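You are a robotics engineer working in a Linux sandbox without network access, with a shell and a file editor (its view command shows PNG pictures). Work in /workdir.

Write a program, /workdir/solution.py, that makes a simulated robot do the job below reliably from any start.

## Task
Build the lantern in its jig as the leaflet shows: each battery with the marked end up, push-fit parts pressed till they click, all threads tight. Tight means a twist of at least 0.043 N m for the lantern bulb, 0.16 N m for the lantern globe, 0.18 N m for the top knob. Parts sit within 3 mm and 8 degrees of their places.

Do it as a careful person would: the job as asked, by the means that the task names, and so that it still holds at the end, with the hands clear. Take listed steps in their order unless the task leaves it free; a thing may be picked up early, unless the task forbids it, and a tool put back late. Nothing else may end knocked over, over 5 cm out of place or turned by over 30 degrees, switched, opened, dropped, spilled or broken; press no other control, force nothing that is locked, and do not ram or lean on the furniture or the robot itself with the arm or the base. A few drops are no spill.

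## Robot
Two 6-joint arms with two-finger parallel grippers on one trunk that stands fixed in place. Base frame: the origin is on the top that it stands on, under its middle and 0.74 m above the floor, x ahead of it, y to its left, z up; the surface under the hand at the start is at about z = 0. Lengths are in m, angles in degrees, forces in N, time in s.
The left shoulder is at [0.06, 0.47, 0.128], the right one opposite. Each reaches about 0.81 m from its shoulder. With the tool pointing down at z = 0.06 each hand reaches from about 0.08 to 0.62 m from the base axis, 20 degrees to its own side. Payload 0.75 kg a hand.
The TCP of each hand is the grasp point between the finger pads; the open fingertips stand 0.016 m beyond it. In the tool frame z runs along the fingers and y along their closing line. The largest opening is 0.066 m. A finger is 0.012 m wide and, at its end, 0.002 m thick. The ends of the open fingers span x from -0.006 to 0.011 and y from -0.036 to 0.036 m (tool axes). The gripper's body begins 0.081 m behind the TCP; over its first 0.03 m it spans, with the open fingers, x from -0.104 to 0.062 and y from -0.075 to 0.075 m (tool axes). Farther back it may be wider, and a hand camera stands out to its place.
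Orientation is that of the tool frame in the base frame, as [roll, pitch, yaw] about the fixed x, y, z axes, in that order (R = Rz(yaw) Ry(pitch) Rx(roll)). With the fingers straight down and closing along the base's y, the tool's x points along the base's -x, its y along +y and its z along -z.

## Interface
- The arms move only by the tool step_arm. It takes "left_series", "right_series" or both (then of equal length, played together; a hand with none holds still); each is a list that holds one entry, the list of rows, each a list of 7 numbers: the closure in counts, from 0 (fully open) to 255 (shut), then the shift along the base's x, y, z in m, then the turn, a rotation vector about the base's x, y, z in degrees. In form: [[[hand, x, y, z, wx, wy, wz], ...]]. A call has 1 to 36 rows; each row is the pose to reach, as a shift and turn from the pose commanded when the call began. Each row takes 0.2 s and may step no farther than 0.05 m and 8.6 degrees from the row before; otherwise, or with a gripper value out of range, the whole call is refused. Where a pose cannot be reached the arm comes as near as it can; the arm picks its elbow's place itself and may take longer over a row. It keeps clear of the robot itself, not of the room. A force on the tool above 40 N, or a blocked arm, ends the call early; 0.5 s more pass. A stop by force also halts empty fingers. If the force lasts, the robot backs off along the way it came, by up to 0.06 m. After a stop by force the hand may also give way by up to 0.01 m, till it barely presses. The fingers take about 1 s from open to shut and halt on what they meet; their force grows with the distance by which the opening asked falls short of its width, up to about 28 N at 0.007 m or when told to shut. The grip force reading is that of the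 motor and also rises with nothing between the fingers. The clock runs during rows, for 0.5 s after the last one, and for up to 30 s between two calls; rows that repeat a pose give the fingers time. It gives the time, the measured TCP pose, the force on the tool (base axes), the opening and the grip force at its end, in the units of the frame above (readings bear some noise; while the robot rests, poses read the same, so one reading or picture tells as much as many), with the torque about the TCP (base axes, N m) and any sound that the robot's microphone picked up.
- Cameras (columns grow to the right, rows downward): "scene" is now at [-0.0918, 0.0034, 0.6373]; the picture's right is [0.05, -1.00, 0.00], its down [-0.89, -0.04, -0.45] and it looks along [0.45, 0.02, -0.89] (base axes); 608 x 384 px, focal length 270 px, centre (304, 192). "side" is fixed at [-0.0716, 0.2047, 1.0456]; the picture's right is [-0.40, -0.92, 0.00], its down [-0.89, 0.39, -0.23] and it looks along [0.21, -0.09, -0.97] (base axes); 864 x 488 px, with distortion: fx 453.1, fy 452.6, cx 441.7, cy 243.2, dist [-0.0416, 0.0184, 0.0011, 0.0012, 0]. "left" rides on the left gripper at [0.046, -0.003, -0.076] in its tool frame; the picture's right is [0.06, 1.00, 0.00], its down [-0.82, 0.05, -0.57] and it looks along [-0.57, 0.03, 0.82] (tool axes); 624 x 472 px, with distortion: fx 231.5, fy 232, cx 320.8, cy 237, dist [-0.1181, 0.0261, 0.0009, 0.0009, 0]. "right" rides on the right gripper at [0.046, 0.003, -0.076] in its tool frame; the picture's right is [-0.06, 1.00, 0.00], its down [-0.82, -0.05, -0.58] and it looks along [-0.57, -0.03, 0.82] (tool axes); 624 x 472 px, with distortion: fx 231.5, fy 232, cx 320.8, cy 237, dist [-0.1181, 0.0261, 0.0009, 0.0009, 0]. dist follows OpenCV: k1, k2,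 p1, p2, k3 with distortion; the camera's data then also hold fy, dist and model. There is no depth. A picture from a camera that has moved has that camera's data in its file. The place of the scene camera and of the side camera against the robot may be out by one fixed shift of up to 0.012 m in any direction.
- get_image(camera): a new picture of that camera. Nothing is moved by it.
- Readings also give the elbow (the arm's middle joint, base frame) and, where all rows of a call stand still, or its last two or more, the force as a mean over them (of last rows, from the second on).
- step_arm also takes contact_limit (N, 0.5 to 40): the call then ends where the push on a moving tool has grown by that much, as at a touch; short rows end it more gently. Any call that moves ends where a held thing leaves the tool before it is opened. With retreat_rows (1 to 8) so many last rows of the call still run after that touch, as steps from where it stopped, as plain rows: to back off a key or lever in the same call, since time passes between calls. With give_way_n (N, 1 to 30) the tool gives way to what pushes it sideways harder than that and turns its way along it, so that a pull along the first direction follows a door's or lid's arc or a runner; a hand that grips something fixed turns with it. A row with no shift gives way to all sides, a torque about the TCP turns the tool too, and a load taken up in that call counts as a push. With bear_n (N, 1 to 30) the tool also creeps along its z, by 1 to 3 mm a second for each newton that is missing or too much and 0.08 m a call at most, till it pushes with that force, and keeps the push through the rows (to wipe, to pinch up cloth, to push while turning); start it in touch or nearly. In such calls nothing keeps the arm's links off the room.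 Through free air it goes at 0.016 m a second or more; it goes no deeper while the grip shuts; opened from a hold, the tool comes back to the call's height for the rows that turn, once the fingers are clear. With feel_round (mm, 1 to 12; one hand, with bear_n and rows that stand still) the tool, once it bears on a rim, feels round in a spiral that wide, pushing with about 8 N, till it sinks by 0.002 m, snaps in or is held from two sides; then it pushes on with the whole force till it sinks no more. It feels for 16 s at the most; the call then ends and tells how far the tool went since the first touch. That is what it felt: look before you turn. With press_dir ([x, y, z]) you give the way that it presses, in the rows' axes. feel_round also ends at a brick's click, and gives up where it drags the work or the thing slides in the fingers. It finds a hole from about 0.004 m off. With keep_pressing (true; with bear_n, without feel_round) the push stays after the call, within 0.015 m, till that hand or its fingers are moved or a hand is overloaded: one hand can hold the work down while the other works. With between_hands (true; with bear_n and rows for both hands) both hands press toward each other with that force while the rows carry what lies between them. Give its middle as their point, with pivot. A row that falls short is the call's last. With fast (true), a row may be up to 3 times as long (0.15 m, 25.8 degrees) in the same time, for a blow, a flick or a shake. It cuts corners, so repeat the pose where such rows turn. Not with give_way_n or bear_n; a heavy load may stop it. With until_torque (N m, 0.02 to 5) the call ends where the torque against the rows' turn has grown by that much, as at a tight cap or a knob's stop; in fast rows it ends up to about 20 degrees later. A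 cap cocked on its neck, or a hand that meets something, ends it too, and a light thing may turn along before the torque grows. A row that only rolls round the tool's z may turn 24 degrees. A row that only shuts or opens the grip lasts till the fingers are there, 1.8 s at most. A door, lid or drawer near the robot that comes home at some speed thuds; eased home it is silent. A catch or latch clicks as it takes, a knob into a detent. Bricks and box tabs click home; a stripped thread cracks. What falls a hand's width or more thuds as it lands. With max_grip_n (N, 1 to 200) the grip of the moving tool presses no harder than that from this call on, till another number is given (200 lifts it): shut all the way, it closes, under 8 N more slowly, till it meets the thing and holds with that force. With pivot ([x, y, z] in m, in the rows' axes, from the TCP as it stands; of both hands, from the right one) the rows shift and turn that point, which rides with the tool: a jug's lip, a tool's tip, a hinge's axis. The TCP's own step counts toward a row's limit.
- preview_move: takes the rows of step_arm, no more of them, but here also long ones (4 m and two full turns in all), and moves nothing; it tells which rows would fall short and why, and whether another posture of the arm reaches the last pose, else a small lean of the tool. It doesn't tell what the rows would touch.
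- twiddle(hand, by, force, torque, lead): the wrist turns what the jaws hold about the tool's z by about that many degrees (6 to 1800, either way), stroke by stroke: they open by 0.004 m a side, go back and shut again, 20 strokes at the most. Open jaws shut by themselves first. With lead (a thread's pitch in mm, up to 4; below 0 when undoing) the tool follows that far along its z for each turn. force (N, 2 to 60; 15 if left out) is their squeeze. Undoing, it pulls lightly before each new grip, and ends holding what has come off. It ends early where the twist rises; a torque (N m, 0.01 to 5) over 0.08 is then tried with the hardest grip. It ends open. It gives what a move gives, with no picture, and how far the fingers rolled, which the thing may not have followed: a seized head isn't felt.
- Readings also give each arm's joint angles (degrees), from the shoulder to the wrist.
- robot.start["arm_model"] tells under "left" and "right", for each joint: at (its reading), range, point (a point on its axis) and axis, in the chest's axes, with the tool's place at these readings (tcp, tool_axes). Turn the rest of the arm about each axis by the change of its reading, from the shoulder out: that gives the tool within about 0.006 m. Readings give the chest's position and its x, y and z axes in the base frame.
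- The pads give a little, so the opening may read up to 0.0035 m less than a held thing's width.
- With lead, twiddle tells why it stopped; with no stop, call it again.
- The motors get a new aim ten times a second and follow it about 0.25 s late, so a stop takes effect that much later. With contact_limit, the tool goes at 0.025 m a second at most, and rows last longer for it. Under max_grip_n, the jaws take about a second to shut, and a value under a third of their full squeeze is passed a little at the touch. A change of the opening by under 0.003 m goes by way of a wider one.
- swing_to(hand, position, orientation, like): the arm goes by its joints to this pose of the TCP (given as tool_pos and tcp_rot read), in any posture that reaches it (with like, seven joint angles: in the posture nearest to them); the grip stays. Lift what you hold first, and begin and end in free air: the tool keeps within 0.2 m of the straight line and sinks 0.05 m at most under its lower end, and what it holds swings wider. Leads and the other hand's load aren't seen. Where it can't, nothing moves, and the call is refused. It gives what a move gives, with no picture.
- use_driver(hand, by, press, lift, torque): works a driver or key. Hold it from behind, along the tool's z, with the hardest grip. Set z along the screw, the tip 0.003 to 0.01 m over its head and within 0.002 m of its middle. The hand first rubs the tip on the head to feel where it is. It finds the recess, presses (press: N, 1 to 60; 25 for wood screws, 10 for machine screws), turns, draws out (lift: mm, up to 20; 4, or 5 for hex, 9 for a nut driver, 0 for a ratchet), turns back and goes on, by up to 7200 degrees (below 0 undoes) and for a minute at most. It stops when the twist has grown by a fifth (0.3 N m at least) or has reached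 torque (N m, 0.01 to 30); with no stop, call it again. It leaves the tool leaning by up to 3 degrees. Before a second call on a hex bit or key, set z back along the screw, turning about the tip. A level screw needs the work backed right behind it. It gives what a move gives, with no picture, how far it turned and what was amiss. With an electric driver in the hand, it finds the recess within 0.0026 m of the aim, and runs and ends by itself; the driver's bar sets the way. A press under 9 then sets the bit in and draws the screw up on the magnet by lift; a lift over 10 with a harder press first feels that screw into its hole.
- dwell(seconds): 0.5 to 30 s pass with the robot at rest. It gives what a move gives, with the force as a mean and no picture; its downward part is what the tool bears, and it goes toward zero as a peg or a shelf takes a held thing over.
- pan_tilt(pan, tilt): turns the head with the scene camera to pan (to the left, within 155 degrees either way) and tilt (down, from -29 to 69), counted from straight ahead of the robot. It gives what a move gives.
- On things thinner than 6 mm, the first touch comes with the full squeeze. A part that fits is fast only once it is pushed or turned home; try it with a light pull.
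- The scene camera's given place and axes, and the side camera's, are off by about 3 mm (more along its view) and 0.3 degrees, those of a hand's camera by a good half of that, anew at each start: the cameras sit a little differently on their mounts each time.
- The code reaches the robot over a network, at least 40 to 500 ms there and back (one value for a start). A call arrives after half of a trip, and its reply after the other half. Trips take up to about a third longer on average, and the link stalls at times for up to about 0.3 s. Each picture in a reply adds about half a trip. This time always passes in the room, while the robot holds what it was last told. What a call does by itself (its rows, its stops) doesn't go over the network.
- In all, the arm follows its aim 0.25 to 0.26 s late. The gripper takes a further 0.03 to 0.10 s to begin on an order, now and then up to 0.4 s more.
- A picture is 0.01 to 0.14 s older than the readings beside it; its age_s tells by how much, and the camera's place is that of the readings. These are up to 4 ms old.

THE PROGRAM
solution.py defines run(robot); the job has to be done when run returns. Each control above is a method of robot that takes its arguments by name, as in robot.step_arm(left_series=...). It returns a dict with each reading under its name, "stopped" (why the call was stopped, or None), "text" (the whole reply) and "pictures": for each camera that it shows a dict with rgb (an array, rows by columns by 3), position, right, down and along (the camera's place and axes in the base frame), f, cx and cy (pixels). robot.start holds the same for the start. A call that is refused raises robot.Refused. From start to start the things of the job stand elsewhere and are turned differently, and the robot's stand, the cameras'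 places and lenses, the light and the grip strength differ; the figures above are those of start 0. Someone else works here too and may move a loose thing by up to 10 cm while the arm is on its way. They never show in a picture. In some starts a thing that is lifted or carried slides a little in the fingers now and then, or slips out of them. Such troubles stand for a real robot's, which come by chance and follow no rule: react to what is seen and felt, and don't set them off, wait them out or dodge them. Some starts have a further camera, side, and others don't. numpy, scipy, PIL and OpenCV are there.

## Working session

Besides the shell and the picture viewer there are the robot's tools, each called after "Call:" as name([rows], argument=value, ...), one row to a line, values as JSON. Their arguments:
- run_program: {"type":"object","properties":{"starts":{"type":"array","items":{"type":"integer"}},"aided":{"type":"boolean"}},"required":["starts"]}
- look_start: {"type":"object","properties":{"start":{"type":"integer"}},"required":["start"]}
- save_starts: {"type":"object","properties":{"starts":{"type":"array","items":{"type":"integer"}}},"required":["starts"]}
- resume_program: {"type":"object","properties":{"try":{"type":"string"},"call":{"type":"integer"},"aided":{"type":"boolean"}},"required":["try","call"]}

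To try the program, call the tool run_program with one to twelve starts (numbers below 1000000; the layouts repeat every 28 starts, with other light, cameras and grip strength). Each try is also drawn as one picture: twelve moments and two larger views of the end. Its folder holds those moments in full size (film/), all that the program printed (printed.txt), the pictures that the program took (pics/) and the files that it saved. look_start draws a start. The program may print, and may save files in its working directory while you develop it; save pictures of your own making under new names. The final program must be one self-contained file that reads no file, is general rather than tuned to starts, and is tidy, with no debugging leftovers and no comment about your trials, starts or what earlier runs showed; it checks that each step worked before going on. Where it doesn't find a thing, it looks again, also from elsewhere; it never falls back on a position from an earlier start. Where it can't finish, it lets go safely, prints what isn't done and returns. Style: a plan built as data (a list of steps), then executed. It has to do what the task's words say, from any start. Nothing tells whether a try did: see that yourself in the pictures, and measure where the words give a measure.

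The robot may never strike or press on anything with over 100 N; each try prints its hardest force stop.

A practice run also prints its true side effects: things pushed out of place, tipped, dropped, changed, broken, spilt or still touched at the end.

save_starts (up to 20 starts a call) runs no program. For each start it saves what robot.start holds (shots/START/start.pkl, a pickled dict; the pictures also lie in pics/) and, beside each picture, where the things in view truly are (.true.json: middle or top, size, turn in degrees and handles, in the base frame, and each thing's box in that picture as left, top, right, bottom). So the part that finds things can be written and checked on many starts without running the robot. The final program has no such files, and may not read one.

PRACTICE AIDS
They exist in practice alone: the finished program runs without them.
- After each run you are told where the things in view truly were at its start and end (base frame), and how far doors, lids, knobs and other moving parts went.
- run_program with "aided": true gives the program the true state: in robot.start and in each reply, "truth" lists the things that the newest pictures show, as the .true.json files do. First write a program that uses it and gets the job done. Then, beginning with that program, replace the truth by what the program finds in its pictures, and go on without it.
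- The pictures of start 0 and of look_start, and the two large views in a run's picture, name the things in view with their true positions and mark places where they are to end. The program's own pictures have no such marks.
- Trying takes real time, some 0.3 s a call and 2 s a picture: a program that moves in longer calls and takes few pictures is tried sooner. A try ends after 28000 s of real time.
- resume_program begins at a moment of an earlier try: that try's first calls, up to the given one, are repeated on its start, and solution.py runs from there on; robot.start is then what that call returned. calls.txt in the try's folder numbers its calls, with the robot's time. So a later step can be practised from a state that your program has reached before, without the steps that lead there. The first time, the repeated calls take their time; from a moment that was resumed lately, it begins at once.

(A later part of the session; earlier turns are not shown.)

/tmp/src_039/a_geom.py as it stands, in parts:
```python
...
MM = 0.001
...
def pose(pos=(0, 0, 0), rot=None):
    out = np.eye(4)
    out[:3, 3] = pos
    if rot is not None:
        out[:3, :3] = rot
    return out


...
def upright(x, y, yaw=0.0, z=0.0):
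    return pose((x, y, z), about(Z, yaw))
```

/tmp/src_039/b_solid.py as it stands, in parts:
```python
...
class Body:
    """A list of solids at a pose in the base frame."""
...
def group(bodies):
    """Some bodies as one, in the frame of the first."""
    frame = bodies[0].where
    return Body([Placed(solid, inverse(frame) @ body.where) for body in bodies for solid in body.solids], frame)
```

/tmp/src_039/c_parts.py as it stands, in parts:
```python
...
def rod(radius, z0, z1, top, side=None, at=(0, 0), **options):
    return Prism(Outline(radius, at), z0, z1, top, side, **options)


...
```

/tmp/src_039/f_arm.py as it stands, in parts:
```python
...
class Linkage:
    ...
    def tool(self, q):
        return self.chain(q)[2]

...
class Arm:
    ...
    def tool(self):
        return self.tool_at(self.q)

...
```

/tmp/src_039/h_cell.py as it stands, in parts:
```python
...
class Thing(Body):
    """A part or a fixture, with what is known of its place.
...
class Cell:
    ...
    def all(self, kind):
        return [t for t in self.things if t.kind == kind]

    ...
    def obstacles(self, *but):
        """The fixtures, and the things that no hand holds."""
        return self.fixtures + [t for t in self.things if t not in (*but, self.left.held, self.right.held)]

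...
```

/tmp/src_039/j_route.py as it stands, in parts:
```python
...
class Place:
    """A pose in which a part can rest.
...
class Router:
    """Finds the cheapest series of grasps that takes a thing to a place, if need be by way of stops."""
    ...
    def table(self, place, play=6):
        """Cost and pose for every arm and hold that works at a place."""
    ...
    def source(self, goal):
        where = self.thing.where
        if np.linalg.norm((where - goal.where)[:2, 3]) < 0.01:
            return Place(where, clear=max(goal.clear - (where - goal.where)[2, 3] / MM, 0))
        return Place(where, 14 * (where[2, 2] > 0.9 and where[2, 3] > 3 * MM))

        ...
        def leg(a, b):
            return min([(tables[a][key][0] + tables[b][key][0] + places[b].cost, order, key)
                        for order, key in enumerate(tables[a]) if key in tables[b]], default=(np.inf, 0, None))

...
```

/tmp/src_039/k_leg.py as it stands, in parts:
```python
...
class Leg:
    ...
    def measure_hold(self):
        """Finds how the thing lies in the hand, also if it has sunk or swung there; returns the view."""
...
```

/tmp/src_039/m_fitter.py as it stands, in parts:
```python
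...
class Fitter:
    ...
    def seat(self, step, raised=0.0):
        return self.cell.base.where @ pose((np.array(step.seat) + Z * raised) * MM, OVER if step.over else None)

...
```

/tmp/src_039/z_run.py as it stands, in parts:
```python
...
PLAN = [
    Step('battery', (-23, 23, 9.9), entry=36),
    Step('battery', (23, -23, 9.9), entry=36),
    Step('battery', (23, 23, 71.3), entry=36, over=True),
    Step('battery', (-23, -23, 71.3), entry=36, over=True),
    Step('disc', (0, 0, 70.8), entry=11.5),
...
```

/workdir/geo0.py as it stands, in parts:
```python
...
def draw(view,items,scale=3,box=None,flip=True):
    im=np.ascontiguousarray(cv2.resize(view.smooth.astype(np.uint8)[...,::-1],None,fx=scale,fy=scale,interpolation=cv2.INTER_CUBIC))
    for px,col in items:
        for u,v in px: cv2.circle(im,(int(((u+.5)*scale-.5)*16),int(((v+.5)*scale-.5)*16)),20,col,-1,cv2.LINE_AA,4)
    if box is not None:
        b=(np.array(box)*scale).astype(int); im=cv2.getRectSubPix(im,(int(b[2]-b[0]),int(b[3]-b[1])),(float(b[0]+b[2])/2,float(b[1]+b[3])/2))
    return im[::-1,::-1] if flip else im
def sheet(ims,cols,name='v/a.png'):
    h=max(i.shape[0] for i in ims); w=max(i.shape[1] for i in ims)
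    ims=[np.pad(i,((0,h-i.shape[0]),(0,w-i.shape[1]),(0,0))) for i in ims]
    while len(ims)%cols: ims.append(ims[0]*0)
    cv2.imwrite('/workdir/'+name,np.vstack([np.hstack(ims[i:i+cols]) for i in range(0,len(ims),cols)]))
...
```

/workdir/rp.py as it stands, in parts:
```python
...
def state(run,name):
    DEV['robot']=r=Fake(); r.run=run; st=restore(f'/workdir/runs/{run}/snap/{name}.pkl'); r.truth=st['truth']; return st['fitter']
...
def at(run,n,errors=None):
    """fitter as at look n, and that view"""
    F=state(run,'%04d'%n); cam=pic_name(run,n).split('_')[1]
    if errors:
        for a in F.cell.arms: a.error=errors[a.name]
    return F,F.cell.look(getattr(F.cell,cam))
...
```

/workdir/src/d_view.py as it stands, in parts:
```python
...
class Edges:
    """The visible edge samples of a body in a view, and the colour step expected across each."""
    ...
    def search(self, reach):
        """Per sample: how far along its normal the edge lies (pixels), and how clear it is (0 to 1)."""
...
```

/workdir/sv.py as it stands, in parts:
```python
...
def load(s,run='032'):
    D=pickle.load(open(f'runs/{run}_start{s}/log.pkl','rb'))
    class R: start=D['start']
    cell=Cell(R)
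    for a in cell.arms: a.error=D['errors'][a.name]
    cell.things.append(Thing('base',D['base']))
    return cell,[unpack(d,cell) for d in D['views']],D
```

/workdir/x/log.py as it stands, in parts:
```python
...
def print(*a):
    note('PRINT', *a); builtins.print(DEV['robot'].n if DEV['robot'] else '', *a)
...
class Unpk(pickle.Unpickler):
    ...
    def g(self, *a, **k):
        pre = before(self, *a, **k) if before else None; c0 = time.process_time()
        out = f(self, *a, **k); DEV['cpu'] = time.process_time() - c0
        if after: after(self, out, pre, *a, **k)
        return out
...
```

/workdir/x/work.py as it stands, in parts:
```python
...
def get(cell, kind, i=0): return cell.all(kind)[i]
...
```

```bash
cd /workdir; cat x/log.py; cat t15.py
```

```text
# ================================================================ dev harness
import pickle, time, io, os, glob, traceback, builtins
np.set_printoptions(precision=1, suppress=True, linewidth=220)
DEV = dict(fitter=None, robot=None, step=0, log=None, fits=[], t0=time.time())
def note(*a):
    r = DEV['robot']
    if DEV['log'] is None: DEV['log'] = open('log.txt', 'w', buffering=1) if r and not getattr(r, 'offline', 0) else __import__('sys').stdout
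    builtins.print('%4d' % (r.n if r else 0), *a, file=DEV['log'])
def print(*a):
    note('PRINT', *a); builtins.print(DEV['robot'].n if DEV['robot'] else '', *a)
class Proxy:
    offline = 0
    def __init__(s, robot, n=0): s.robot, s.n, s.start, s.Refused, s.clock, s.truth = robot, n, robot.start, robot.Refused, 0, None
    def __getattr__(s, name):
        def call(**kw):
            r = getattr(s.robot, name)(**kw); s.n += 1; s.clock = r.get('clock', s.clock)
            if name != 'get_image':
                extra = [l for l in r['text'].split('\n') if l and not l.startswith(('clock', 'left_', 'right_', 'chest', 'head', 'left joints', 'right joints', 'stops so far'))]
                if extra: note('   >>', ' | '.join(extra)[:260])
            elif 'truth' in r:
                tr = r['truth']; s.truth = tr['things'] if isinstance(tr, dict) else tr
            return r
        return call
class Pk(pickle.Pickler):
    def persistent_id(s, o):
        if isinstance(o, Proxy): return ('robot',)
        if isinstance(o, type) and globals().get(o.__name__) is o and o.__module__ not in ('collections', 'builtins'): return ('cls', o.__name__)
        if isinstance(o, Prism):
            for k, v in SHAPES.items():
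                for i, x in enumerate(v):
                    if x is o: return ('solid', k, i)
class Unpk(pickle.Unpickler):
    def persistent_load(s, p):
        if p[0] == 'solid': return SHAPES[p[1]][min(p[2], len(SHAPES[p[1]]) - 1)]
        return DEV['robot'] if p[0] == 'robot' else globals()[p[1]]
def snapshot(name):
    if getattr(DEV['robot'], 'offline', 0): return
    os.makedirs('snap', exist_ok=True); r = DEV['robot']
    with open('snap/%s.pkl' % name, 'wb') as f: Pk(f).dump(dict(fitter=DEV['fitter'], n=r.n, step=DEV['step'], truth=r.truth, fits=DEV['fits']))
def restore(path):
    st = Unpk(open(path, 'rb')).load(); DEV.update(fitter=st['fitter'], step=st['step']); DEV['robot'].n = st['n']
    for t in st['fitter'].cell.things + st['fitter'].scout.missing:
        t.solids = list(SHAPES[t.kind]); t.__dict__.pop('extent', None); t.__dict__.setdefault('elusive', False)
        t.where = pose(t.where[:3, 3], Rotation.from_matrix(t.where[:3, :3]).as_matrix())
    st['fitter'].scout.__dict__.setdefault('empty_places', [])
    return st
def hook(cls, name, after=None, before=None):
    f = getattr(cls, name)
    def g(self, *a, **k):
        pre = before(self, *a, **k) if before else None; c0 = time.process_time()
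        out = f(self, *a, **k); DEV['cpu'] = time.process_time() - c0
        if after: after(self, out, pre, *a, **k)
        return out
    setattr(cls, name, g)
LAST = []
def _fit(self, out, pre, body, views, *a, **k):
    self.first = body.where.copy(); LAST.append(self); del LAST[:-12]
hook(Fit, '__init__', _fit)
def fs(f, rot=None):
    rot = f.first[:3, :3] if rot is None else rot
    return '%s%s a%.2f/%d' % (rot @ f.step[:3] / MM, np.degrees(rot @ f.step[3:]), f.agreement, f.count)
def clr(self, *a, **k): LAST.clear()
def xyz(w): return '%s t%.0f y%.0f' % (np.round(w[:3, 3] / MM), angle_between(w[:3, 2], Z), heading(w[:3, 0] if abs(w[2, 2]) > .7 else w[:3, 2]))
hook(Cell, 'look', lambda s, v, p, arm: snapshot('%04d' % DEV['robot'].n))
hook(Calibration, 'add', lambda s, ok, p, v: note('cal', v.arm.name, ok, fs(LAST[-1]), np.round(getattr(s, 'misfits', [0])[-1], 1)))
hook(Scout, 'calibrate', lambda s, o, p, b: note('errors', *[(np.degrees(a.error[:7]), a.error[7:10] / MM) for a in s.cell.arms], xyz(b.where)))
hook(Scout, 'look_at', lambda s, v, p, pt: note('look_at', pt / MM, v and v.arm.name))
hook(Scout, 'best_pose', lambda s, w, p, kind, *a, **k: note('best', kind, None if w is None else xyz(w), 'cpu %.0f' % DEV['cpu']))
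hook(Scout, 'find_again', None, lambda s, things, near, *a, **k: note('FIND', [t.kind for t in things], near / MM))
hook(Scout, 'sighted', lambda s, w, p, t, *a, **k: note(' sighted', t.kind, w is not None, *map(fs, LAST)), clr)
hook(Scout, 'displaced', lambda s, g, p, v, n: (g or LAST) and note(' displaced', [t.kind for t in g], *[xyz(f.first) + fs(f) for f in LAST]), clr)
hook(Scout, 'track_lantern', lambda s, w, p, v: note(' lantern', fs(LAST[-1]), 'seen', (w - s.cell.all('base')[0].where)[:3, 3] / MM))
def _leg(s, o, p, st):
    if not o: return note('NO ROUTE', [xyz(t.where) for t in s.loose(st)])
    g = s.leg.grasp; note('LEG', st.kind, g.arm.name, 'hold', g.number, 'lean', g.hold.lean, 'cost %.1f' % g.cost, xyz(g.source.where), '->', 'SEAT' if g.last else xyz(g.target.where), 'cpu %.0f' % DEV['cpu'])
hook(Fitter, 'choose', _leg)
def _hold(s, v, p):
    d = inverse(s.grasp.hold.in_hand); rel = s.arm.in_hand @ d
    note(' hold', (apply(rel, PAD) - PAD) / MM, np.degrees(turn_of(rel[:3, :3])), 'SLID' * (s.anchor is not p), *['a%.2f/%d' % (f.agreement, f.count) for f in LAST], 'w %.1f' % (s.arm.width / MM))
hook(Leg, 'measure_hold', _hold, lambda s: (LAST.clear(), s.anchor)[1])
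def off(s): return (apply(s.arm.tool @ s.arm.in_hand, s.foot) - apply(s.goal, s.foot)) / MM
hook(Leg, 'align', lambda s, o, p, **k: note(' aligned', off(s), 'F', s.arm.force))
TRACE = []
_straight = Arm.straight
def straight(self, tool, pace=1.0, free=True):
    _straight(self, tool, pace, free)
    if not free: TRACE.append('%.1f:%.0fN' % (self.miss(tool)[2] / -MM, self.force[2]))
Arm.straight = straight
hook(Leg, 'lower', lambda s, o, p, *a: note(' lower', o, off(s), 'lags', *TRACE, s.arm.heard or ''), lambda s, *a: TRACE.clear())
hook(Fitter, 'confirm', lambda s, o, p: note(' confirm', o, fs(LAST[-1])))
hook(Fitter, 'press', lambda s, o, p, pt: note(' press', pt / MM))
TW = []
hook(Screwing, 'roll', lambda s, o, p, d: d > 0 and TW.append('%.0f:%.2f' % (d, o)))
def _tw(s, o, p): note(' screw', s.turned, o, 'idle %.3f' % np.median(s.idle), *TW); TW.clear()
hook(Screwing, 'run_down', _tw); hook(Screwing, 'pull_tight', _tw)
def _step(s, st):
    snapshot('step%02d' % DEV['step']); note('== STEP', DEV['step'], st.kind, 'clock %.0f real %.0f cpu %.0f' % (DEV['robot'].clock, time.time() - DEV['t0'], time.process_time()))
def _done(s, *a): DEV['step'] += 1
hook(Fitter, 'carry_out', _done, _step)
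RESUME, UNTIL = globals().get('RESUME'), globals().get('UNTIL', 99)
def run(robot):
    DEV['robot'] = robot = Proxy(robot)
    try:
        if RESUME:
            restore(glob.glob('/workdir/runs/%s/snap/%s.pkl' % RESUME)[0]); fitter = DEV['fitter']
            for a in fitter.cell.arms: c = a.command; a.read(robot.start)
        else:
            DEV['fitter'] = fitter = Fitter(Scout(Cell(robot)))
            fitter.scout.begin(ON_THE_TABLE); note('missing', [t.kind for t in fitter.scout.missing])
        for step in PLAN[DEV['step']:UNTIL]: fitter.carry_out(step)
    except Trouble as trouble:
        print('Stopped:', trouble)
    except Exception:
        note(traceback.format_exc()); builtins.print(traceback.format_exc()[-300:]); return
    snapshot('end'); fitter.stand_clear()
    print('steps done', DEV['step'], 'clock %.0f real %.0f cpu %.0f' % (robot.clock, time.time() - DEV['t0'], time.process_time()))
from rp import *
F,views=survey('039_start9'); cell=F.cell; sc=F.scout; views=views[:int(sys.argv[1])]
cell.things.remove(cell.all('cone')[0]); known=cell.obstacles(); ch=Chart(views,known); ims=[]
for kind in ('tube','cone'):
    print(kind,[(round(float(s),2),(w[:2,3]/MM).round().astype(int).tolist()) for s,w in ch.matches(Thing(kind,pose()),[0],6)])
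    for p in ((240,73),(124,267)):
        c,w=sc.examine(kind,upright(*np.array(p)*MM),views); b=Thing(kind,w); vs=best_views(b,views,known)
        print('  ',p,'%.2f'%c,xyz(w),fs(LAST[-1]),np.round(LAST[-1].agreements,2),'L%.2f'%likeness(b,vs,known)[0])
        if (kind=='tube')==(p[0]==240) or kind=='cone': ims+=[show(v,b,known,size=200,pad=14) for v in vs]
sheet(ims,3)
```

```bash
cd /workdir; ls *.py; ls shots | sort -n | tr '\n' ' '; cat mock.py | head -70; grep -n "first_grasp" t*.py | head
```

```text
build.py
dev.py
ed.py
g1.py
g2.py
g3.py
gb.py
geo0.py
id1.py
kin0.py
mock.py
off.py
ortho0.py
pv.py
rp.py
smoke.py
solution.py
sv.py
t.py
t10.py
t11.py
t12.py
t13.py
t14.py
t15.py
t2.py
t3.py
t4.py
t5.py
t6.py
t7.py
t8.py
t9.py
t_route.py
vw.py
0 1 2 3 4 5 6 7 8 9 10 11 12 13 14 15 16 17 18 19 20 21 22 23 24 25 26 27 """control-flow test: kinematic echo robot, vision stubbed"""
from rp import *
run,st=sys.argv[1],int(sys.argv[2]); F=state(run,'step%02d'%st); cell=F.cell
class Echo(Fake):
    def reply(s,text=''):
        r={'text':text,'stopped':None}
        for a in cell.arms:
            t=a.link.tool(a.q); r.update({a.name+'_tool_pos':t[:3,3],a.name+'_tcp_rot':Rotation.from_matrix(t[:3,:3]).as_euler('xyz',degrees=True),a.name+'_joint angles':np.insert(np.degrees(a.q),2,0),a.name+'_grip_width':a.width,a.name+'_ft_force':[0,0,0],a.name+'_moment':[0,0,.04+(.5 if F.screwing and F.screwing.turned>F.screwing.thread.degrees else 0)]})
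        return r
    def step_arm(s,**k):
        s.n+=1; text=''
        for a in cell.arms:
            if a.name+'_series' in k:
                q=a.command; t0=a.link.tool(q)
                for row in np.array(k[a.name+'_series'][0]): q=a.link.joints(pose(t0[:3,3]+row[1:4],turn(np.radians(row[4:]))@t0[:3,:3]),q)
                if q is not None:
                    a.q=a.q+np.sign(q-a.q)*np.maximum(np.abs(q-a.q)-a.friction(q),0)
                    if F.screwing: a.q[5]=q[5]=a.q[5] 
                a.width=max(.066*(1-row[0]/255),(PARTS[F.leg.thing.kind].width-1)*MM if F.leg else 0)
                if a.held and F.leg.grasp.last and F.leg.height()<2 and np.linalg.norm(off(F.leg))<8: text='heard: snap'
        return s.reply(text)
    def get_image(s,camera):
        a=getattr(cell,camera); p=dict(PIC); w=a.link.tool(a.q)@a.mount; p.update(position=w[:3,3],right=w[:3,0],down=w[:3,1],along=w[:3,2]); s.n+=1
        return dict(pictures={camera:p})
PIC=picture(run,looks(run)[0]); PIC['rgb']=PIC['rgb']*0; r=DEV['robot']=Echo(); cell.robot=r
for a in cell.arms: a.robot=r
Sighting.agreement=lambda s,w:.9; Scout.displaced=lambda *a:[]; Scout.sighted=lambda s,t,v,w,**k:w
for step in PLAN[st:int(sys.argv[3])]: F.carry_out(step)
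F.stand_clear()
t_route.py:17:        t0=time.time(); r=Router(cell,t); g=r.first_grasp(goal); arm=g.arm
```

```bash
cd /workdir; cat t_route.py; cat geo0.py | head -60; python3 -c "
import json
T=json.load(open('shots/9/pics/000_scene.true.json'))['things']
for t in T: print(t['name'],t['centre'],t.get('turn'),[k for k in t])
" | head -30
```

```text
from geo0 import *
exec(open('x/common.py').read()); exec(open('x/work.py').read())
D=pickle.load(open('runs/007_start0/log.pkl','rb'))
cell,base=start0(FakeRobot(D['start']))
def trav(arm,q):
    t0=time.time(); w=cell.way(arm,q); P=np.vstack([np.linspace(a,b,30) for a,b in zip([arm.q]+w,w)]); r=cell.room(arm,P)
    print('     way',len(w),'room min %.0f ends %.0f %.0f maxz %.0f t %.1f'%(r.min()/MM,r[0]/MM,r[-1]/MM,arm.link.tool(P)[:,2,3].max()/MM,time.time()-t0),np.degrees(q).round()); arm.q=q
cell.travel=trav
S=lambda x,y,z,rot=None: base.where@pose(np.array([x,y,z])*MM,rot)
seats=[('battery',1,Place(S(23,23,71.3,OVER),36)),('battery',0,Place(S(-23,-23,71.3,OVER),36)),('battery',2,Place(S(-23,23,9.9),36)),('battery',3,Place(S(23,-23,9.9),36)),
('disc',0,Place(S(0,0,71.3),11.5)),('cover',0,Place(S(0,0,37.4),9,50)),('cone',0,Place(S(0,0,98),29)),('button',0,Place(S(-43.3,0,91.8),9,15)),('bulb',0,Place(S(0,0,116),12,leans=[0])),
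('tube',0,Place(S(0,0,119),8,36)),('gasket',0,Place(S(0,0,91.8),14.5,78)),('globe',0,Place(S(0,0,100),7,70,leans=[0])),*[('bar',i,Place(S(*POSTS[i],91.8),9.6)) for i in range(4)],
('hood',0,Place(S(0,0,188),36)),('washer',0,Place(S(0,0,206),18)),('knob',0,Place(S(0,0,214),10,leans=[0])),('handle',0,Place(S(0,0,194),9))]
for kind,i,goal in seats[:int(sys.argv[1])]:
    t=cell.all(kind)[i]
    for leg in range(4):
        t0=time.time(); r=Router(cell,t); g=r.first_grasp(goal); arm=g.arm
        print(kind,g.arm.name,'lean',g.hold.lean,'cost %.2f'%r.cost,'to',g.target[:3,3]/MM,g.target[:3,2],'%.1fs'%(time.time()-t0))
        park(cell,cell.other(arm)); t.where=g.source; arm.width=opening_for(kind,6)
        tool=t.where@inverse(g.hold.in_hand); above = top_of(t) + 22 * MM - apply(tool, TIP_CORNERS)[:, 2].min()
        trav(arm,arm.posture(shifted(tool,Z*above))); arm.held,arm.in_hand=t,g.hold.in_hand; arm.q=arm.posture(shifted(tool,Z*.035))
        trav(arm,arm.posture(goal_for(g,g.target,g.place.clear+18))); arm.held=None
        t.where=g.target; arm.q=arm.posture(goal_for.__globals__['shifted'](t.where@inverse(g.hold.in_hand),Z*max(.04,g.place.clear*MM+.01)))
        if g.place is goal: break
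import sys,pickle,copy,time
import glob
for f in sorted(glob.glob('/workdir/src/[a-y]_*.py')): exec(compile(open(f).read(),f,'exec'))
np.set_printoptions(precision=2,suppress=True,linewidth=200)
def tool_pose(r,h): return pose(r[h+'_tool_pos'],Rotation.from_euler('xyz',r[h+'_tcp_rot'],degrees=True).as_matrix())
def fingers(w):
    out=[]
    for s in (-1,1):
        h=w*500
        out.append(Hull([(x,s*(h+y),z) for x,y,z in [(-6.5,-.3,16.5),(11.5,-.3,16.5),(-6.5,3,16.5),(11.5,3,16.5),(-22,-.3,-45),(17,-.3,-45),(-22,26,-45),(17,26,-45)]],'finger'))
    return out
def draw(view,items,scale=3,box=None,flip=True):
    im=np.ascontiguousarray(cv2.resize(view.smooth.astype(np.uint8)[...,::-1],None,fx=scale,fy=scale,interpolation=cv2.INTER_CUBIC))
    for px,col in items:
        for u,v in px: cv2.circle(im,(int(((u+.5)*scale-.5)*16),int(((v+.5)*scale-.5)*16)),20,col,-1,cv2.LINE_AA,4)
    if box is not None:
        b=(np.array(box)*scale).astype(int); im=cv2.getRectSubPix(im,(int(b[2]-b[0]),int(b[3]-b[1])),(float(b[0]+b[2])/2,float(b[1]+b[3])/2))
    return im[::-1,::-1] if flip else im
def sheet(ims,cols,name='v/a.png'):
    h=max(i.shape[0] for i in ims); w=max(i.shape[1] for i in ims)
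    ims=[np.pad(i,((0,h-i.shape[0]),(0,w-i.shape[1]),(0,0))) for i in ims]
    while len(ims)%cols: ims.append(ims[0]*0)
    cv2.imwrite('/workdir/'+name,np.vstack([np.hstack(ims[i:i+cols]) for i in range(0,len(ims),cols)]))
from scipy.optimize import least_squares
def fit_one(view,body,others=(),reaches=(8,5,3,2),shift=30,prior=(0.02,0.1)):
    """move the body only (6 dof)"""
    b0=body.where.copy()
    if shift:
        e=Edges(view,body,others); s,sc=e.best_shift(shift)
        c=apply(body.where,e.points.mean(0)); px=view.project(c); d=np.linalg.norm(c-view.eye)
        Rr=swing(view.rays(px),view.rays(px+s))
        body.where=pose(view.eye)@pose(rot=Rr)@pose(-view.eye)@body.where
    b0=body.where.copy()
    for reach in reaches:
        e=Edges(view,body,others); off,w=e.search(reach); tgt=e.pixels+off[:,None]*e.normals
        def f(x):
            T=nudged(b0,x); return np.r_[w*((view.project(apply(T,e.points))-tgt)*e.normals).sum(1),x[:3]/prior[0],x[3:]/prior[1]]
        s=least_squares(f,gap(b0,body.where),loss='cauchy',f_scale=reach/5,x_scale=[1e-3]*3+[1e-2]*3)
        body.where=nudged(b0,s.x)
    return e,tgt,w,s.fun[:-6]
def geofit(fn,P,free,views,poses,others,reaches=(5,3,2,2),fixrot=None,verbose=True):
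    """fn(P)->solids ; poses per view are free"""
    P=dict(P)
    for reach in reaches:
        H=np.zeros((len(free)+6*len(views),)*2); obs=[]
        for k,v in enumerate(views):
            b=Body(fn(P),poses[k]); full=b.edges(v.eye)[0]
            e=Edges(v,b,others[k]); off,w=e.search(reach); tgt=e.pixels+off[:,None]*e.normals
            idx=[np.argmin(((full-p)**2).sum(1)) for p in e.points]
            dP=[]
            for n in free:
                Q=dict(P); Q[n]+=0.01; dP.append((Body(fn(Q),poses[k]).edges(v.eye)[0][idx]-e.points)/0.01)
            obs.append((e,tgt,w,np.array(dP)))
        x=np.zeros(len(H))
        for it in range(6):
            H[:]=0; g=np.zeros(len(H)); allr=[]
            for k,(v,(e,tgt,w,dP)) in enumerate(zip(views,obs)):
                ii=np.r_[np.arange(len(free)),len(free)+6*k+np.arange(6)]
                def f(y): return ((v.project(apply(nudged(poses[k],y[-6:]),e.points+np.tensordot(y[:-6],dP,1)))-tgt)*e.normals).sum(1)
                y=x[ii]; r=f(y); J=np.array([(f(y+1e-6*np.eye(len(y))[j])-r)/1e-6 for j in range(len(y))]).T
large battery [0.207, -0.042, 0.031] None ['name', 'centre', 'size', 'yaw', 'tilt', 'foot_top_z', 'box']
large battery [0.044, 0.286, 0.031] None ['name', 'centre', 'size', 'yaw', 'tilt', 'foot_top_z', 'box']
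large battery [0.306, 0.318, 0.031] None ['name', 'centre', 'size', 'yaw', 'tilt', 'foot_top_z', 'box']
large battery [0.585, 0.452, 0.031] None ['name', 'centre', 'size', 'yaw', 'tilt', 'foot_top_z', 'box']
contact disc [0.212, 0.392, 0.008] None ['name', 'centre', 'size', 'yaw', 'tilt', 'foot_top_z', 'box']
reflector cone [0.127, 0.264, 0.014] None ['name', 'centre', 'size', 'yaw', 'tilt', 'foot_top_z', 'box']
diffuser tube [0.243, 0.07, 0.024] None ['name', 'centre', 'size', 'yaw', 'tilt', 'foot_top_z', 'box']
globe gasket [0.513, -0.219, 0.004] None ['name', 'centre', 'size', 'yaw', 'tilt', 'foot_top_z', 'box']
lantern hood [0.422, 0.418, 0.009] None ['name', 'centre', 'size', 'yaw', 'tilt', 'foot_top_z', 'box']
sealing washer [0.461, 0.031, 0.004] None ['name', 'centre', 'size', 'yaw', 'tilt', 'foot_top_z', 'box']
battery cover [0.443, 0.267, 0.045] None ['name', 'centre', 'size', 'yaw', 'tilt', 'foot_top_z', 'box']
switch button [0.231, -0.123, 0.008] None ['name', 'centre', 'size', 'yaw', 'tilt', 'foot_top_z', 'box']
lantern bulb [0.513, -0.294, 0.019] None ['name', 'centre', 'size', 'yaw', 'tilt', 'foot_top_z', 'box']
lantern globe [0.146, -0.123, 0.062] None ['name', 'centre', 'size', 'yaw', 'tilt', 'foot_top_z', 'box']
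guard bar [0.403, -0.036, 0.058] None ['name', 'centre', 'size', 'yaw', 'tilt', 'foot_top_z', 'box']
guard bar [0.403, -0.081, 0.058] None ['name', 'centre', 'size', 'yaw', 'tilt', 'foot_top_z', 'box']
```

```bash
cd /workdir; python3 -c "
import json,glob
from collections import Counter
for s in (9,4,20):
  U={}
  for f in glob.glob(f'shots/{s}/pics/*.true.json'):
    J=json.load(open(f))
    for t in J['things']: U[t['name'],tuple(t['centre'])]=t
  print(s,list(J),Counter(k[0] for k in U))
print([ (t['name'],t['centre'],t['yaw']) for t in U.values() if t['name'] in ('lantern tub','bar holder','carrying handle','handle','lantern leaflet','guard bar')])
"; ls runs | tail -30 | tr '\n' ' '
```

```text
9 ['time_s', 'things'] Counter({'large battery': 4, 'guard bar': 2, 'contact disc': 1, 'reflector cone': 1, 'diffuser tube': 1, 'globe gasket': 1, 'lantern hood': 1, 'sealing washer': 1, 'battery cover': 1, 'switch button': 1, 'lantern bulb': 1, 'lantern globe': 1})
4 ['time_s', 'things'] Counter({'large battery': 4, 'guard bar': 2, 'contact disc': 1, 'reflector cone': 1, 'diffuser tube': 1, 'globe gasket': 1, 'lantern hood': 1, 'sealing washer': 1, 'battery cover': 1, 'switch button': 1, 'lantern bulb': 1, 'lantern globe': 1})
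20 ['time_s', 'things'] Counter({'large battery': 4, 'guard bar': 2, 'contact disc': 1, 'reflector cone': 1, 'diffuser tube': 1, 'globe gasket': 1, 'lantern hood': 1, 'sealing washer': 1, 'battery cover': 1, 'switch button': 1, 'lantern bulb': 1, 'lantern globe': 1})
[('guard bar', [0.359, -0.056, 0.058], -96.0), ('guard bar', [0.354, -0.101, 0.058], -96.0)]
032_start9 033_start1 033_start2 034_start1 034_start2 034_start3 034_start4 035_start0 036_start0 037_start0 038_start1 038_start10 038_start11 038_start3 038_start5 038_start6 038_start7 038_start8 039_start0 039_start12 039_start13 039_start14 039_start15 039_start16 039_start17 039_start18 039_start19 039_start2 039_start4 039_start9 # notes (dev)
```

```bash
cd /workdir; cat > t16.py <<'E'
from rp import *
for run in sys.argv[1:]:
    F=state(run,'step00'); cell=F.cell; out=[]; t0=time.process_time()
    for a in cell.arms: a.foot,a.wariness=Body([rod(94,0,73,'black')],upright(*a.link.shoulder[:2])),0
    cell.fixtures=cell.fixtures[:4]
    def ease(c,t):
        r=Router(c,t); return min([x for x,_ in r.table(r.source(Place(pose((9,9,9))))).values()],default=99)
    fut=copy(cell); fut.things=list(cell.things); snaps={}
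    for i,step in enumerate(PLAN):
        if step.kind in('cover','globe'): snaps[step.kind]=copy(fut); snaps[step.kind].things=list(fut.things)
        loose=[t for t in fut.all(step.kind) if not t.fitted]
        if not loose: continue
        e=[ease(fut,t) for t in loose]; t=loose[int(np.argmin(e))]
        if min(e)>1.5: out.append('%s %.1f (%s) %s'%(step.kind,min(e),' '.join('%.1f'%ease(c,t) for c in snaps.values()),(t.where[:2,3]/MM).round()))
        fut.things.remove(t); g=Thing(step.kind,F.seat(step)); g.fitted=True; fut.things.append(g)
    print(run,'cpu %.0f'%(time.process_time()-t0),*out,sep=' | ',flush=True)
E
(python3 t16.py 038_start1 038_start3 038_start5 038_start6 038_start7 038_start10 038_start11 > /tmp/a.txt 2>&1 &); python3 t16.py 039_start0 039_start2 039_start9 039_start13 039_start18 039_start19; sleep 5; cat /tmp/a.txt
```

```text
039_start0 | cpu 12
039_start2 | cpu 8
039_start9 | cpu 8 | washer 99.0 (0.7 2.3) [459.  34.]
039_start13 | cpu 8
039_start18 | cpu 9 | knob 2.5 (0.5 0.5) [489. 125.]
039_start19 | cpu 7
038_start1 | cpu 12
038_start3 | cpu 9
038_start5 | cpu 8
038_start6 | cpu 8
038_start7 | cpu 7
038_start10 | cpu 8
```

```bash
cd /workdir; for r in runs/039_start{0,2,9,13,18,19}; do echo $r; grep -E "LEG|SLID" $r/log.txt | grep -B1 SLID | grep -v '^--' | cut -c1-130 | awk '/LEG/{l=$3" "$4" lean "$8; next}{print l, $0}'; done | head -60
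```

```text
runs/039_start0
runs/039_start2
handle right lean 60  857  hold [3.4 0.6 2.7] [-0.2  0.5  1.2] SLID a0.50/13 a0.56/16 a0.30/25 a0.48/27 w 13.0
handle right lean 60  875  hold [6.5 0.8 5. ] [0.5 1.4 0.5] SLID a0.64/14 a0.67/18 a0.58/24 a0.52/29 w 12.7
handle right lean 60  914  hold [16.3  3.6 11.1] [-3.2  2.1 -1.3] SLID a0.54/17 a0.41/29 a0.56/27 a0.59/42 w 12.7
handle right lean 60  925  hold [20.   3.5 11.1] [-3.3  2.8 -1.5] SLID a0.65/51 a0.75/65 a0.71/63 a0.70/57 w 12.7
handle right lean 60  956  hold [26.1  3.5 15.7] [-3.2  2.5 -1.7] SLID a0.62/69 a0.64/64 a0.68/75 a0.68/71 w 12.7
runs/039_start9
runs/039_start13
bulb right lean 0  396  hold [-0.6  0.5  5.6] [ 0.4 -2.1 -0.4] SLID a0.60/28 a0.69/31 a0.75/32 a0.25/36 w 15.4
bulb left lean 0  422  hold [-1.1  0.1  2.8] [-0.3  2.9 -0.1] SLID a0.74/31 a0.81/33 a0.29/31 a0.24/34 w 15.4
bulb left lean 0  427  hold [-2.1 -0.2  4.5] [-0.6  5.  -0. ] SLID a0.64/32 a0.70/34 a0.41/37 a0.23/25 w 15.4
runs/039_start18
battery left lean -38  133  hold [-9.2  0.8 10.7] [ 0.1  0.4 -0.3] SLID a0.45/73 a0.38/67 a0.33/68 a0.10/59 a0.64/70 a0.04/73 w 31.6
runs/039_start19
battery left lean -38  184  hold [0.4 0.7 1.4] [-0.3  0.2 -0.4] SLID a0.44/69 a0.62/72 a0.15/77 a0.09/78 w 31.9
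bulb right lean -15  361  hold [ 3.4 -0.2 -6.4] [ 1.2 -6.4  0.4] SLID a0.42/25 a0.35/29 a0.34/36 a0.32/32 a0.54/29 a0.43/38 w 15.6
```

```bash
cd /workdir; grep -n "def show" -A8 geo0.py; cat > t17.py <<'E'
from rp import *
ims=[]
for a in sys.argv[1:]:
    run,n=a.split(':'); F,v=at(run,int(n)); leg=F.leg; arm=leg.arm; before=arm.tool@leg.anchor
    F.cell.look=lambda arm:v
    try: leg.measure_hold()
    except Trouble as t: print(t)
    o=F.cell.obstacles()
    e=Edges(v,Body(leg.thing.solids,before),o); box=np.r_[e.pixels.min(0)-25,e.pixels.max(0)+25]; sc=300/(box[2:]-box[:2]).max()
    e2=Edges(v,Body(leg.thing.solids,arm.tool@arm.in_hand),o)
    ims+=[draw(v,[(e.pixels,(0,0,255))],sc,box),draw(v,[(e2.pixels,(255,0,255))],sc,box)]
sheet(ims,4)
E
python3 t17.py 039_start13:396 039_start13:422 039_start18:133 039_start19:361 039_start2:857 039_start2:914
```

```text
69:def show(view,body,others=(),reach=2,scale=3,pad=12,size=None):
70-    e=Edges(view,body,others); off,w=e.search(reach)
71-    box=np.r_[e.pixels.min(0)-pad,e.pixels.max(0)+pad]
72-    if size: scale=size/(box[2:]-box[:2]).max()
73-    good=(w>0.5)&(abs(off)<0.8)
74-    return draw(view,[(e.pixels[good],(255,0,255)),(e.pixels[~good],(0,0,255))],scale,box)
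75-def load_views(run,tag=None):
76-    L,M,st=pickle.load(open(f'/workdir/runs/{run}/log.pkl','rb')); out=[]
77-    for t,c,r,p in L:
--
141:def shown(views,solids,poses,size=450,others=()):
142-    return [cv2.resize(np.pad(im,((0,max(im.shape[:2])-im.shape[0]),(0,max(im.shape[:2])-im.shape[1]),(0,0))),(size,size)) for im in
143-            (show(v,Body(solids,T),list(v.others)+list(others),size=size) for v,T in zip(views,poses))]
144-def uncrop(v,p,half,size,px):
145-    c=v.project(np.array(p)); r=half*v.focal[0]/np.linalg.norm(np.array(p)-v.eye)
146-    return c-(np.array(px,float)%size-size/2)*2*r/size
147-def triang(views,pixels):
148-    A=np.zeros((3,3)); b=np.zeros(3); R=[]
149-    for v,p in zip(views,pixels):
 396  hold [-0.6  0.5  5.6] [ 0.4 -2.1 -0.4] SLID a0.60/28 a0.69/31 a0.75/32 a0.25/36 w 15.4
 422  hold [-1.1  0.1  2.8] [-0.3  2.9 -0.1] SLID a0.74/31 a0.81/33 a0.29/31 a0.24/34 w 15.4
 133  hold [-9.2  0.8 10.7] [ 0.1  0.4 -0.3] SLID a0.45/73 a0.38/67 a0.33/68 a0.10/59 a0.64/70 a0.04/73 w 31.6
 361  hold [ 3.4 -0.2 -6.4] [ 1.2 -6.4  0.4] SLID a0.42/25 a0.35/29 a0.34/36 a0.32/32 a0.54/29 a0.43/38 w 15.6
 857  hold [3.4 0.6 2.7] [-0.2  0.5  1.2] SLID a0.50/13 a0.56/16 a0.30/25 a0.48/27 w 13.0
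 914  hold [16.3  3.6 11.1] [-3.2  2.1 -1.3] SLID a0.54/17 a0.41/29 a0.56/27 a0.59/42 w 12.7
```

View /workdir/v/a.png

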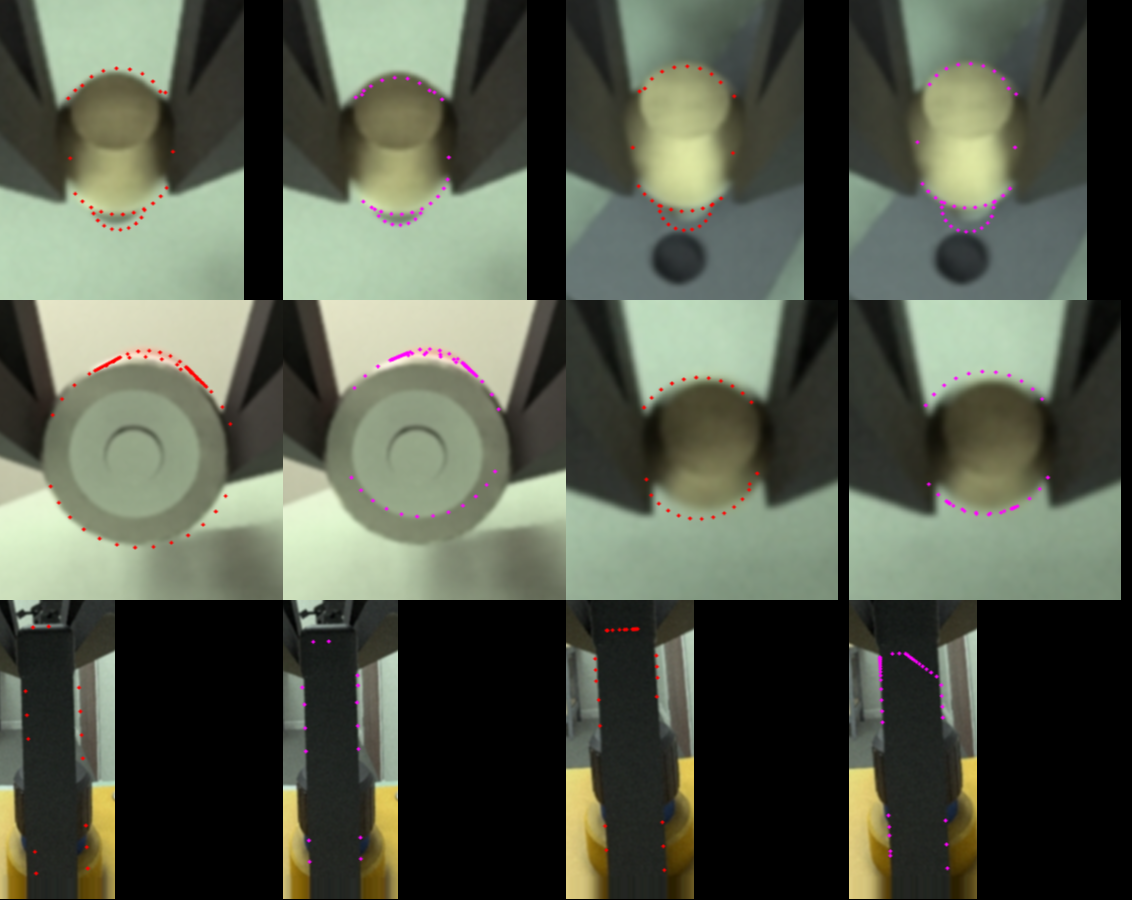

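```bash
cd /workdir; grep -il "slid" runs/03[5-9]*/printed.txt runs/03[5-9]*/calls.txt 2>/dev/null | head; ls runs/038_start1; for r in runs/03[5-8]_start*; do [ -f $r/log.txt ] && grep -E "LEG| hold " $r/log.txt | awk -v r=${r#runs/} '/LEG/{l=$3" "$4" lean "$8; next}{ if (match($0,/a0\.[0-3][0-9]\//)==index($0," a0.")+1 || $0 ~ /SLID/) print r, l, $0}' | cut -c1-150; done | head -40
```

```text
calls.txt
film
film.png
log.txt
pics
printed.txt
snap
solution.py
038_start1 bar left lean 45  676  hold [-7.4  1.  13.6] [ 0.4  8.4 -0.5] SLID a0.79/40 a0.89/44 a0.87/45 w 10.6
038_start1 bar left lean 52  748  hold [ 1.7 -0.2 -1.8] [ 0.1  2.2 -0.2] SLID a0.76/42 a0.96/42 a0.96/42 w 10.6
038_start10 battery left lean -38  213  hold [-0.   0.2  0. ] [3.3 0.6 2.5]  a0.33/61 a0.37/72 a0.30/66 w 32.0
038_start11 disc left lean 0  301  hold [-2.2 -0.8  0.8] [-0.2  0.3  0.1] SLID a0.55/176 a0.88/176 a0.88/176 w 22.7
038_start11 bulb left lean 30  456  hold [-0.3 -1.   3.5] [-0.6 -5.4  0.2] SLID a0.29/39 a0.50/38 a0.48/39 w 15.5
038_start11 bar right lean 30  830  hold [-5.1 -0.9  4.2] [-0.5  1.1 -0.2] SLID a0.65/39 a0.87/40 a0.87/40 w 10.4
038_start11 bar left lean 45  859  hold [-7.6  0.7 13.4] [ 1.4  7.9 -0.7] SLID a0.66/34 a0.83/37 a0.83/37 w 10.4
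038_start11 bar right lean 30  936  hold [-3.6 -0.6  3.8] [-0.   3.7 -0.1] SLID a0.72/39 a0.86/40 a0.84/40 w 10.4
038_start11 bar left lean 30 1079  hold [-3.6 -0.9  6.4] [-0.5  4.2  0.2] SLID a0.55/41 a0.74/42 a0.74/42 w 10.6
038_start3 battery left lean -45  224  hold [-0.9 -0.3  1.1] [ 1.5 -2.3  1.4]  a0.25/70 a0.49/69 a0.33/71 w 32.0
038_start3 bulb left lean 45  403  hold [-0.6  0.1  0.4] [-0.4 -6.7  0.3] SLID a0.72/38 a0.92/38 a0.92/38 w 15.5
038_start3 bar right lean 52  696  hold [-2.9  0.2  5. ] [-0.1  2.3  0.3] SLID a0.82/41 a0.88/44 a0.93/44 w 10.9
038_start3 bar right lean 52  868  hold [ 1.7  0.5 -2.3] [-0.4 -5.3  0.3] SLID a0.60/42 a0.95/43 a0.95/42 w 10.9
038_start3 bar right lean 52  884  hold [ 4.6  0.3 -7.3] [-0.3 -8.2  0.2] SLID a0.64/43 a0.81/43 a0.81/43 w 10.9
038_start5 bar right lean 45  623  hold [-0.8  0.   0.2] [-0.3 -2.4  0.6] SLID a0.64/40 a0.83/41 a0.83/41 w 10.5
038_start5 handle right lean -38 1100  hold [ 5.7 -0.1 -5.1] [  0.  -13.2   0. ] SLID a0.63/19 a0.86/21 a0.86/21 w 12.9
038_start6 battery left lean -38  123  hold [-10.6  -0.2  11.9] [-0.6 -0.8 -0.4] SLID a0.52/47 a0.52/52 a0.66/67 w 31.5
038_start6 battery left lean -38  169  hold [ 0.5 -1.2 -1.5] [-1.7 -1.7 -1.5] SLID a0.61/46 a0.55/73 a0.82/38 w 31.6
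038_start7 bar right lean 52  766  hold [-4.   1.2  5.7] [ 0.4  2.9 -0.5] SLID a0.74/42 a0.89/43 a0.89/43 w 10.6
038_start7 bar right lean 52 1061  hold [-2.   1.3  4.7] [ 0.5  2.5 -1.7] SLID a0.71/41 a0.83/43 a0.83/43 w 10.6
```

```bash
cd /workdir; for r in 039_start13 039_start19; do grep -n -E "best (rack|stand)" runs/$r/log.txt | head -3; awk '/STEP 12/{f=1} f' runs/$r/log.txt | grep -E "LEG|sighted|FIND|displaced|STEP" | head -9 | cut -c1-190; done; grep -h "aligned" runs/039*/log.txt | python3 -c "
import sys,re,numpy as np
F=[np.linalg.norm([float(x) for x in re.search(r'F \[(.*)\]',l).group(1).split()]) for l in sys.stdin]
print(len(F),np.percentile(F,[50,90,99,100]))"; grep -h -B12 "let go in its seat" runs/039_start{2,13,18}/log.txt | grep -E "lower|LEG" | cut -c1-120;  grep -h -E "confirm" runs/039_start{2,13,18}/log.txt | head -14 | cut -c1-120
```

```text
29:  64 best rack [313. -93.   1.] t0 y-5 cpu 26
30:  64 best stand [434. -61.   0.] t0 y34 cpu 1
 625 == STEP 12 bar clock 1248 real 2690 cpu 269
 625 LEG bar left hold 1 lean 15 cost 1.3 [317. -48.   7.] t0 y-65 -> SEAT cpu 2
 627  sighted bar True [1.7 1.3 0. ][ 0.  -0.2 -0. ] a0.75/42
 646 == STEP 13 bar clock 1279 real 2749 cpu 271
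 646 LEG bar left hold 2 lean 30 cost 1.5 [313. -93.   7.] t0 y-65 -> SEAT cpu 1
 648  sighted bar True [ 1.5  2.  -0.1][ 0.1 -0.1 -0. ] a0.74/41
 668 == STEP 14 bar clock 1308 real 2803 cpu 274
 668 LEG bar left hold 3 lean 45 cost 1.9 [ 309. -138.    7.] t0 y-65 -> SEAT cpu 1
 670  sighted bar True [ 1.   2.4 -0.1][ 1.7  0.8 -0. ] a0.60/41
28:  61 best rack [ 381. -131.    1.] t0 y-1 cpu 13
29:  61 best stand [471. -37.   0.] t0 y11 cpu 1
 601 == STEP 12 bar clock 1179 real 2629 cpu 208
 601 LEG bar left hold 2 lean 30 cost 1.5 [382. -86.   7.] t0 y-61 -> SEAT cpu 2
 603  sighted bar True [ 4.7  3.  -0. ][ 1.4 -2.   0. ] a0.28/42 [ 4.4  2.6 -0. ][-0.1  0.   3.8] a0.85/43
 632 == STEP 13 bar clock 1222 real 2708 cpu 212
 632 LEG bar left hold 3 lean 45 cost 1.8 [ 381. -131.    7.] t0 y-61 -> SEAT cpu 1
 634  sighted bar False [ 1.1 -0.7  0.1][ 1.7 -1.   0. ] a0.23/42 [  1.  -13.8   0. ][ 0.7  0.9 -1. ] a0.46/40
 634 FIND ['bar'] [ 381.  -131.1   58.7]
 661  sighted bar False [-0.8 -0.8 -0. ][-0.6  1.   0. ] a0.35/42
 661 FIND ['bar'] [ 381.  -131.1   58.7]
151 [ 5.79050948 11.16467644 12.76353384 14.84082208]
 102  confirm True [ 0.4 -1.1 -1.1][-0.4 -0.3 -0. ] a0.98/55
 129  confirm True [ 0.4 -1.5 -0.7][-1.2 -0.6 -0. ] a1.00/53
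 197  confirm True [-5.2 -6.8  0.1][ 0.1 -0.1 -0.5] a0.16/250
 244  confirm True [ 0.4 -0.2 -0.6][ 0.4  1.6 -0. ] a0.52/25
 267  confirm True [-0.6  0.  -0.3][ 0.1 -0.1 -0. ] a1.00/208
 336  confirm True [ 0.4  0.5 -0.1][ 1.1 -0.2 -0.1] a0.81/62
 357  confirm True [-0.9 -0.2  2.7][-0.3 -0.9 -0. ] a0.95/60
 440  confirm True [0.1 0.  1.4][-0.6 -0.6 -0. ] a0.84/86
 468  confirm True [-0.3  0.2  1.5][ 3.3  3.5 -0. ] a0.98/56
 693  confirm True [-0.3  0.6  0.7][-0.1 -0.3 -0.1] a0.97/116
 715  confirm True [-0.1 -0.5 -0.3][0.4 1.1 0. ] a0.89/47
  92  confirm True [ 1.2 -0.6 -0.9][-0.9 -1.3 -0. ] a0.98/54
 123  confirm True [ 1.1 -0.7 -1. ][-0.4 -0.5  0. ] a0.96/59
 191  confirm True [-4.2  1.7  0. ][-0.1  0.  -0. ] a0.09/239
```

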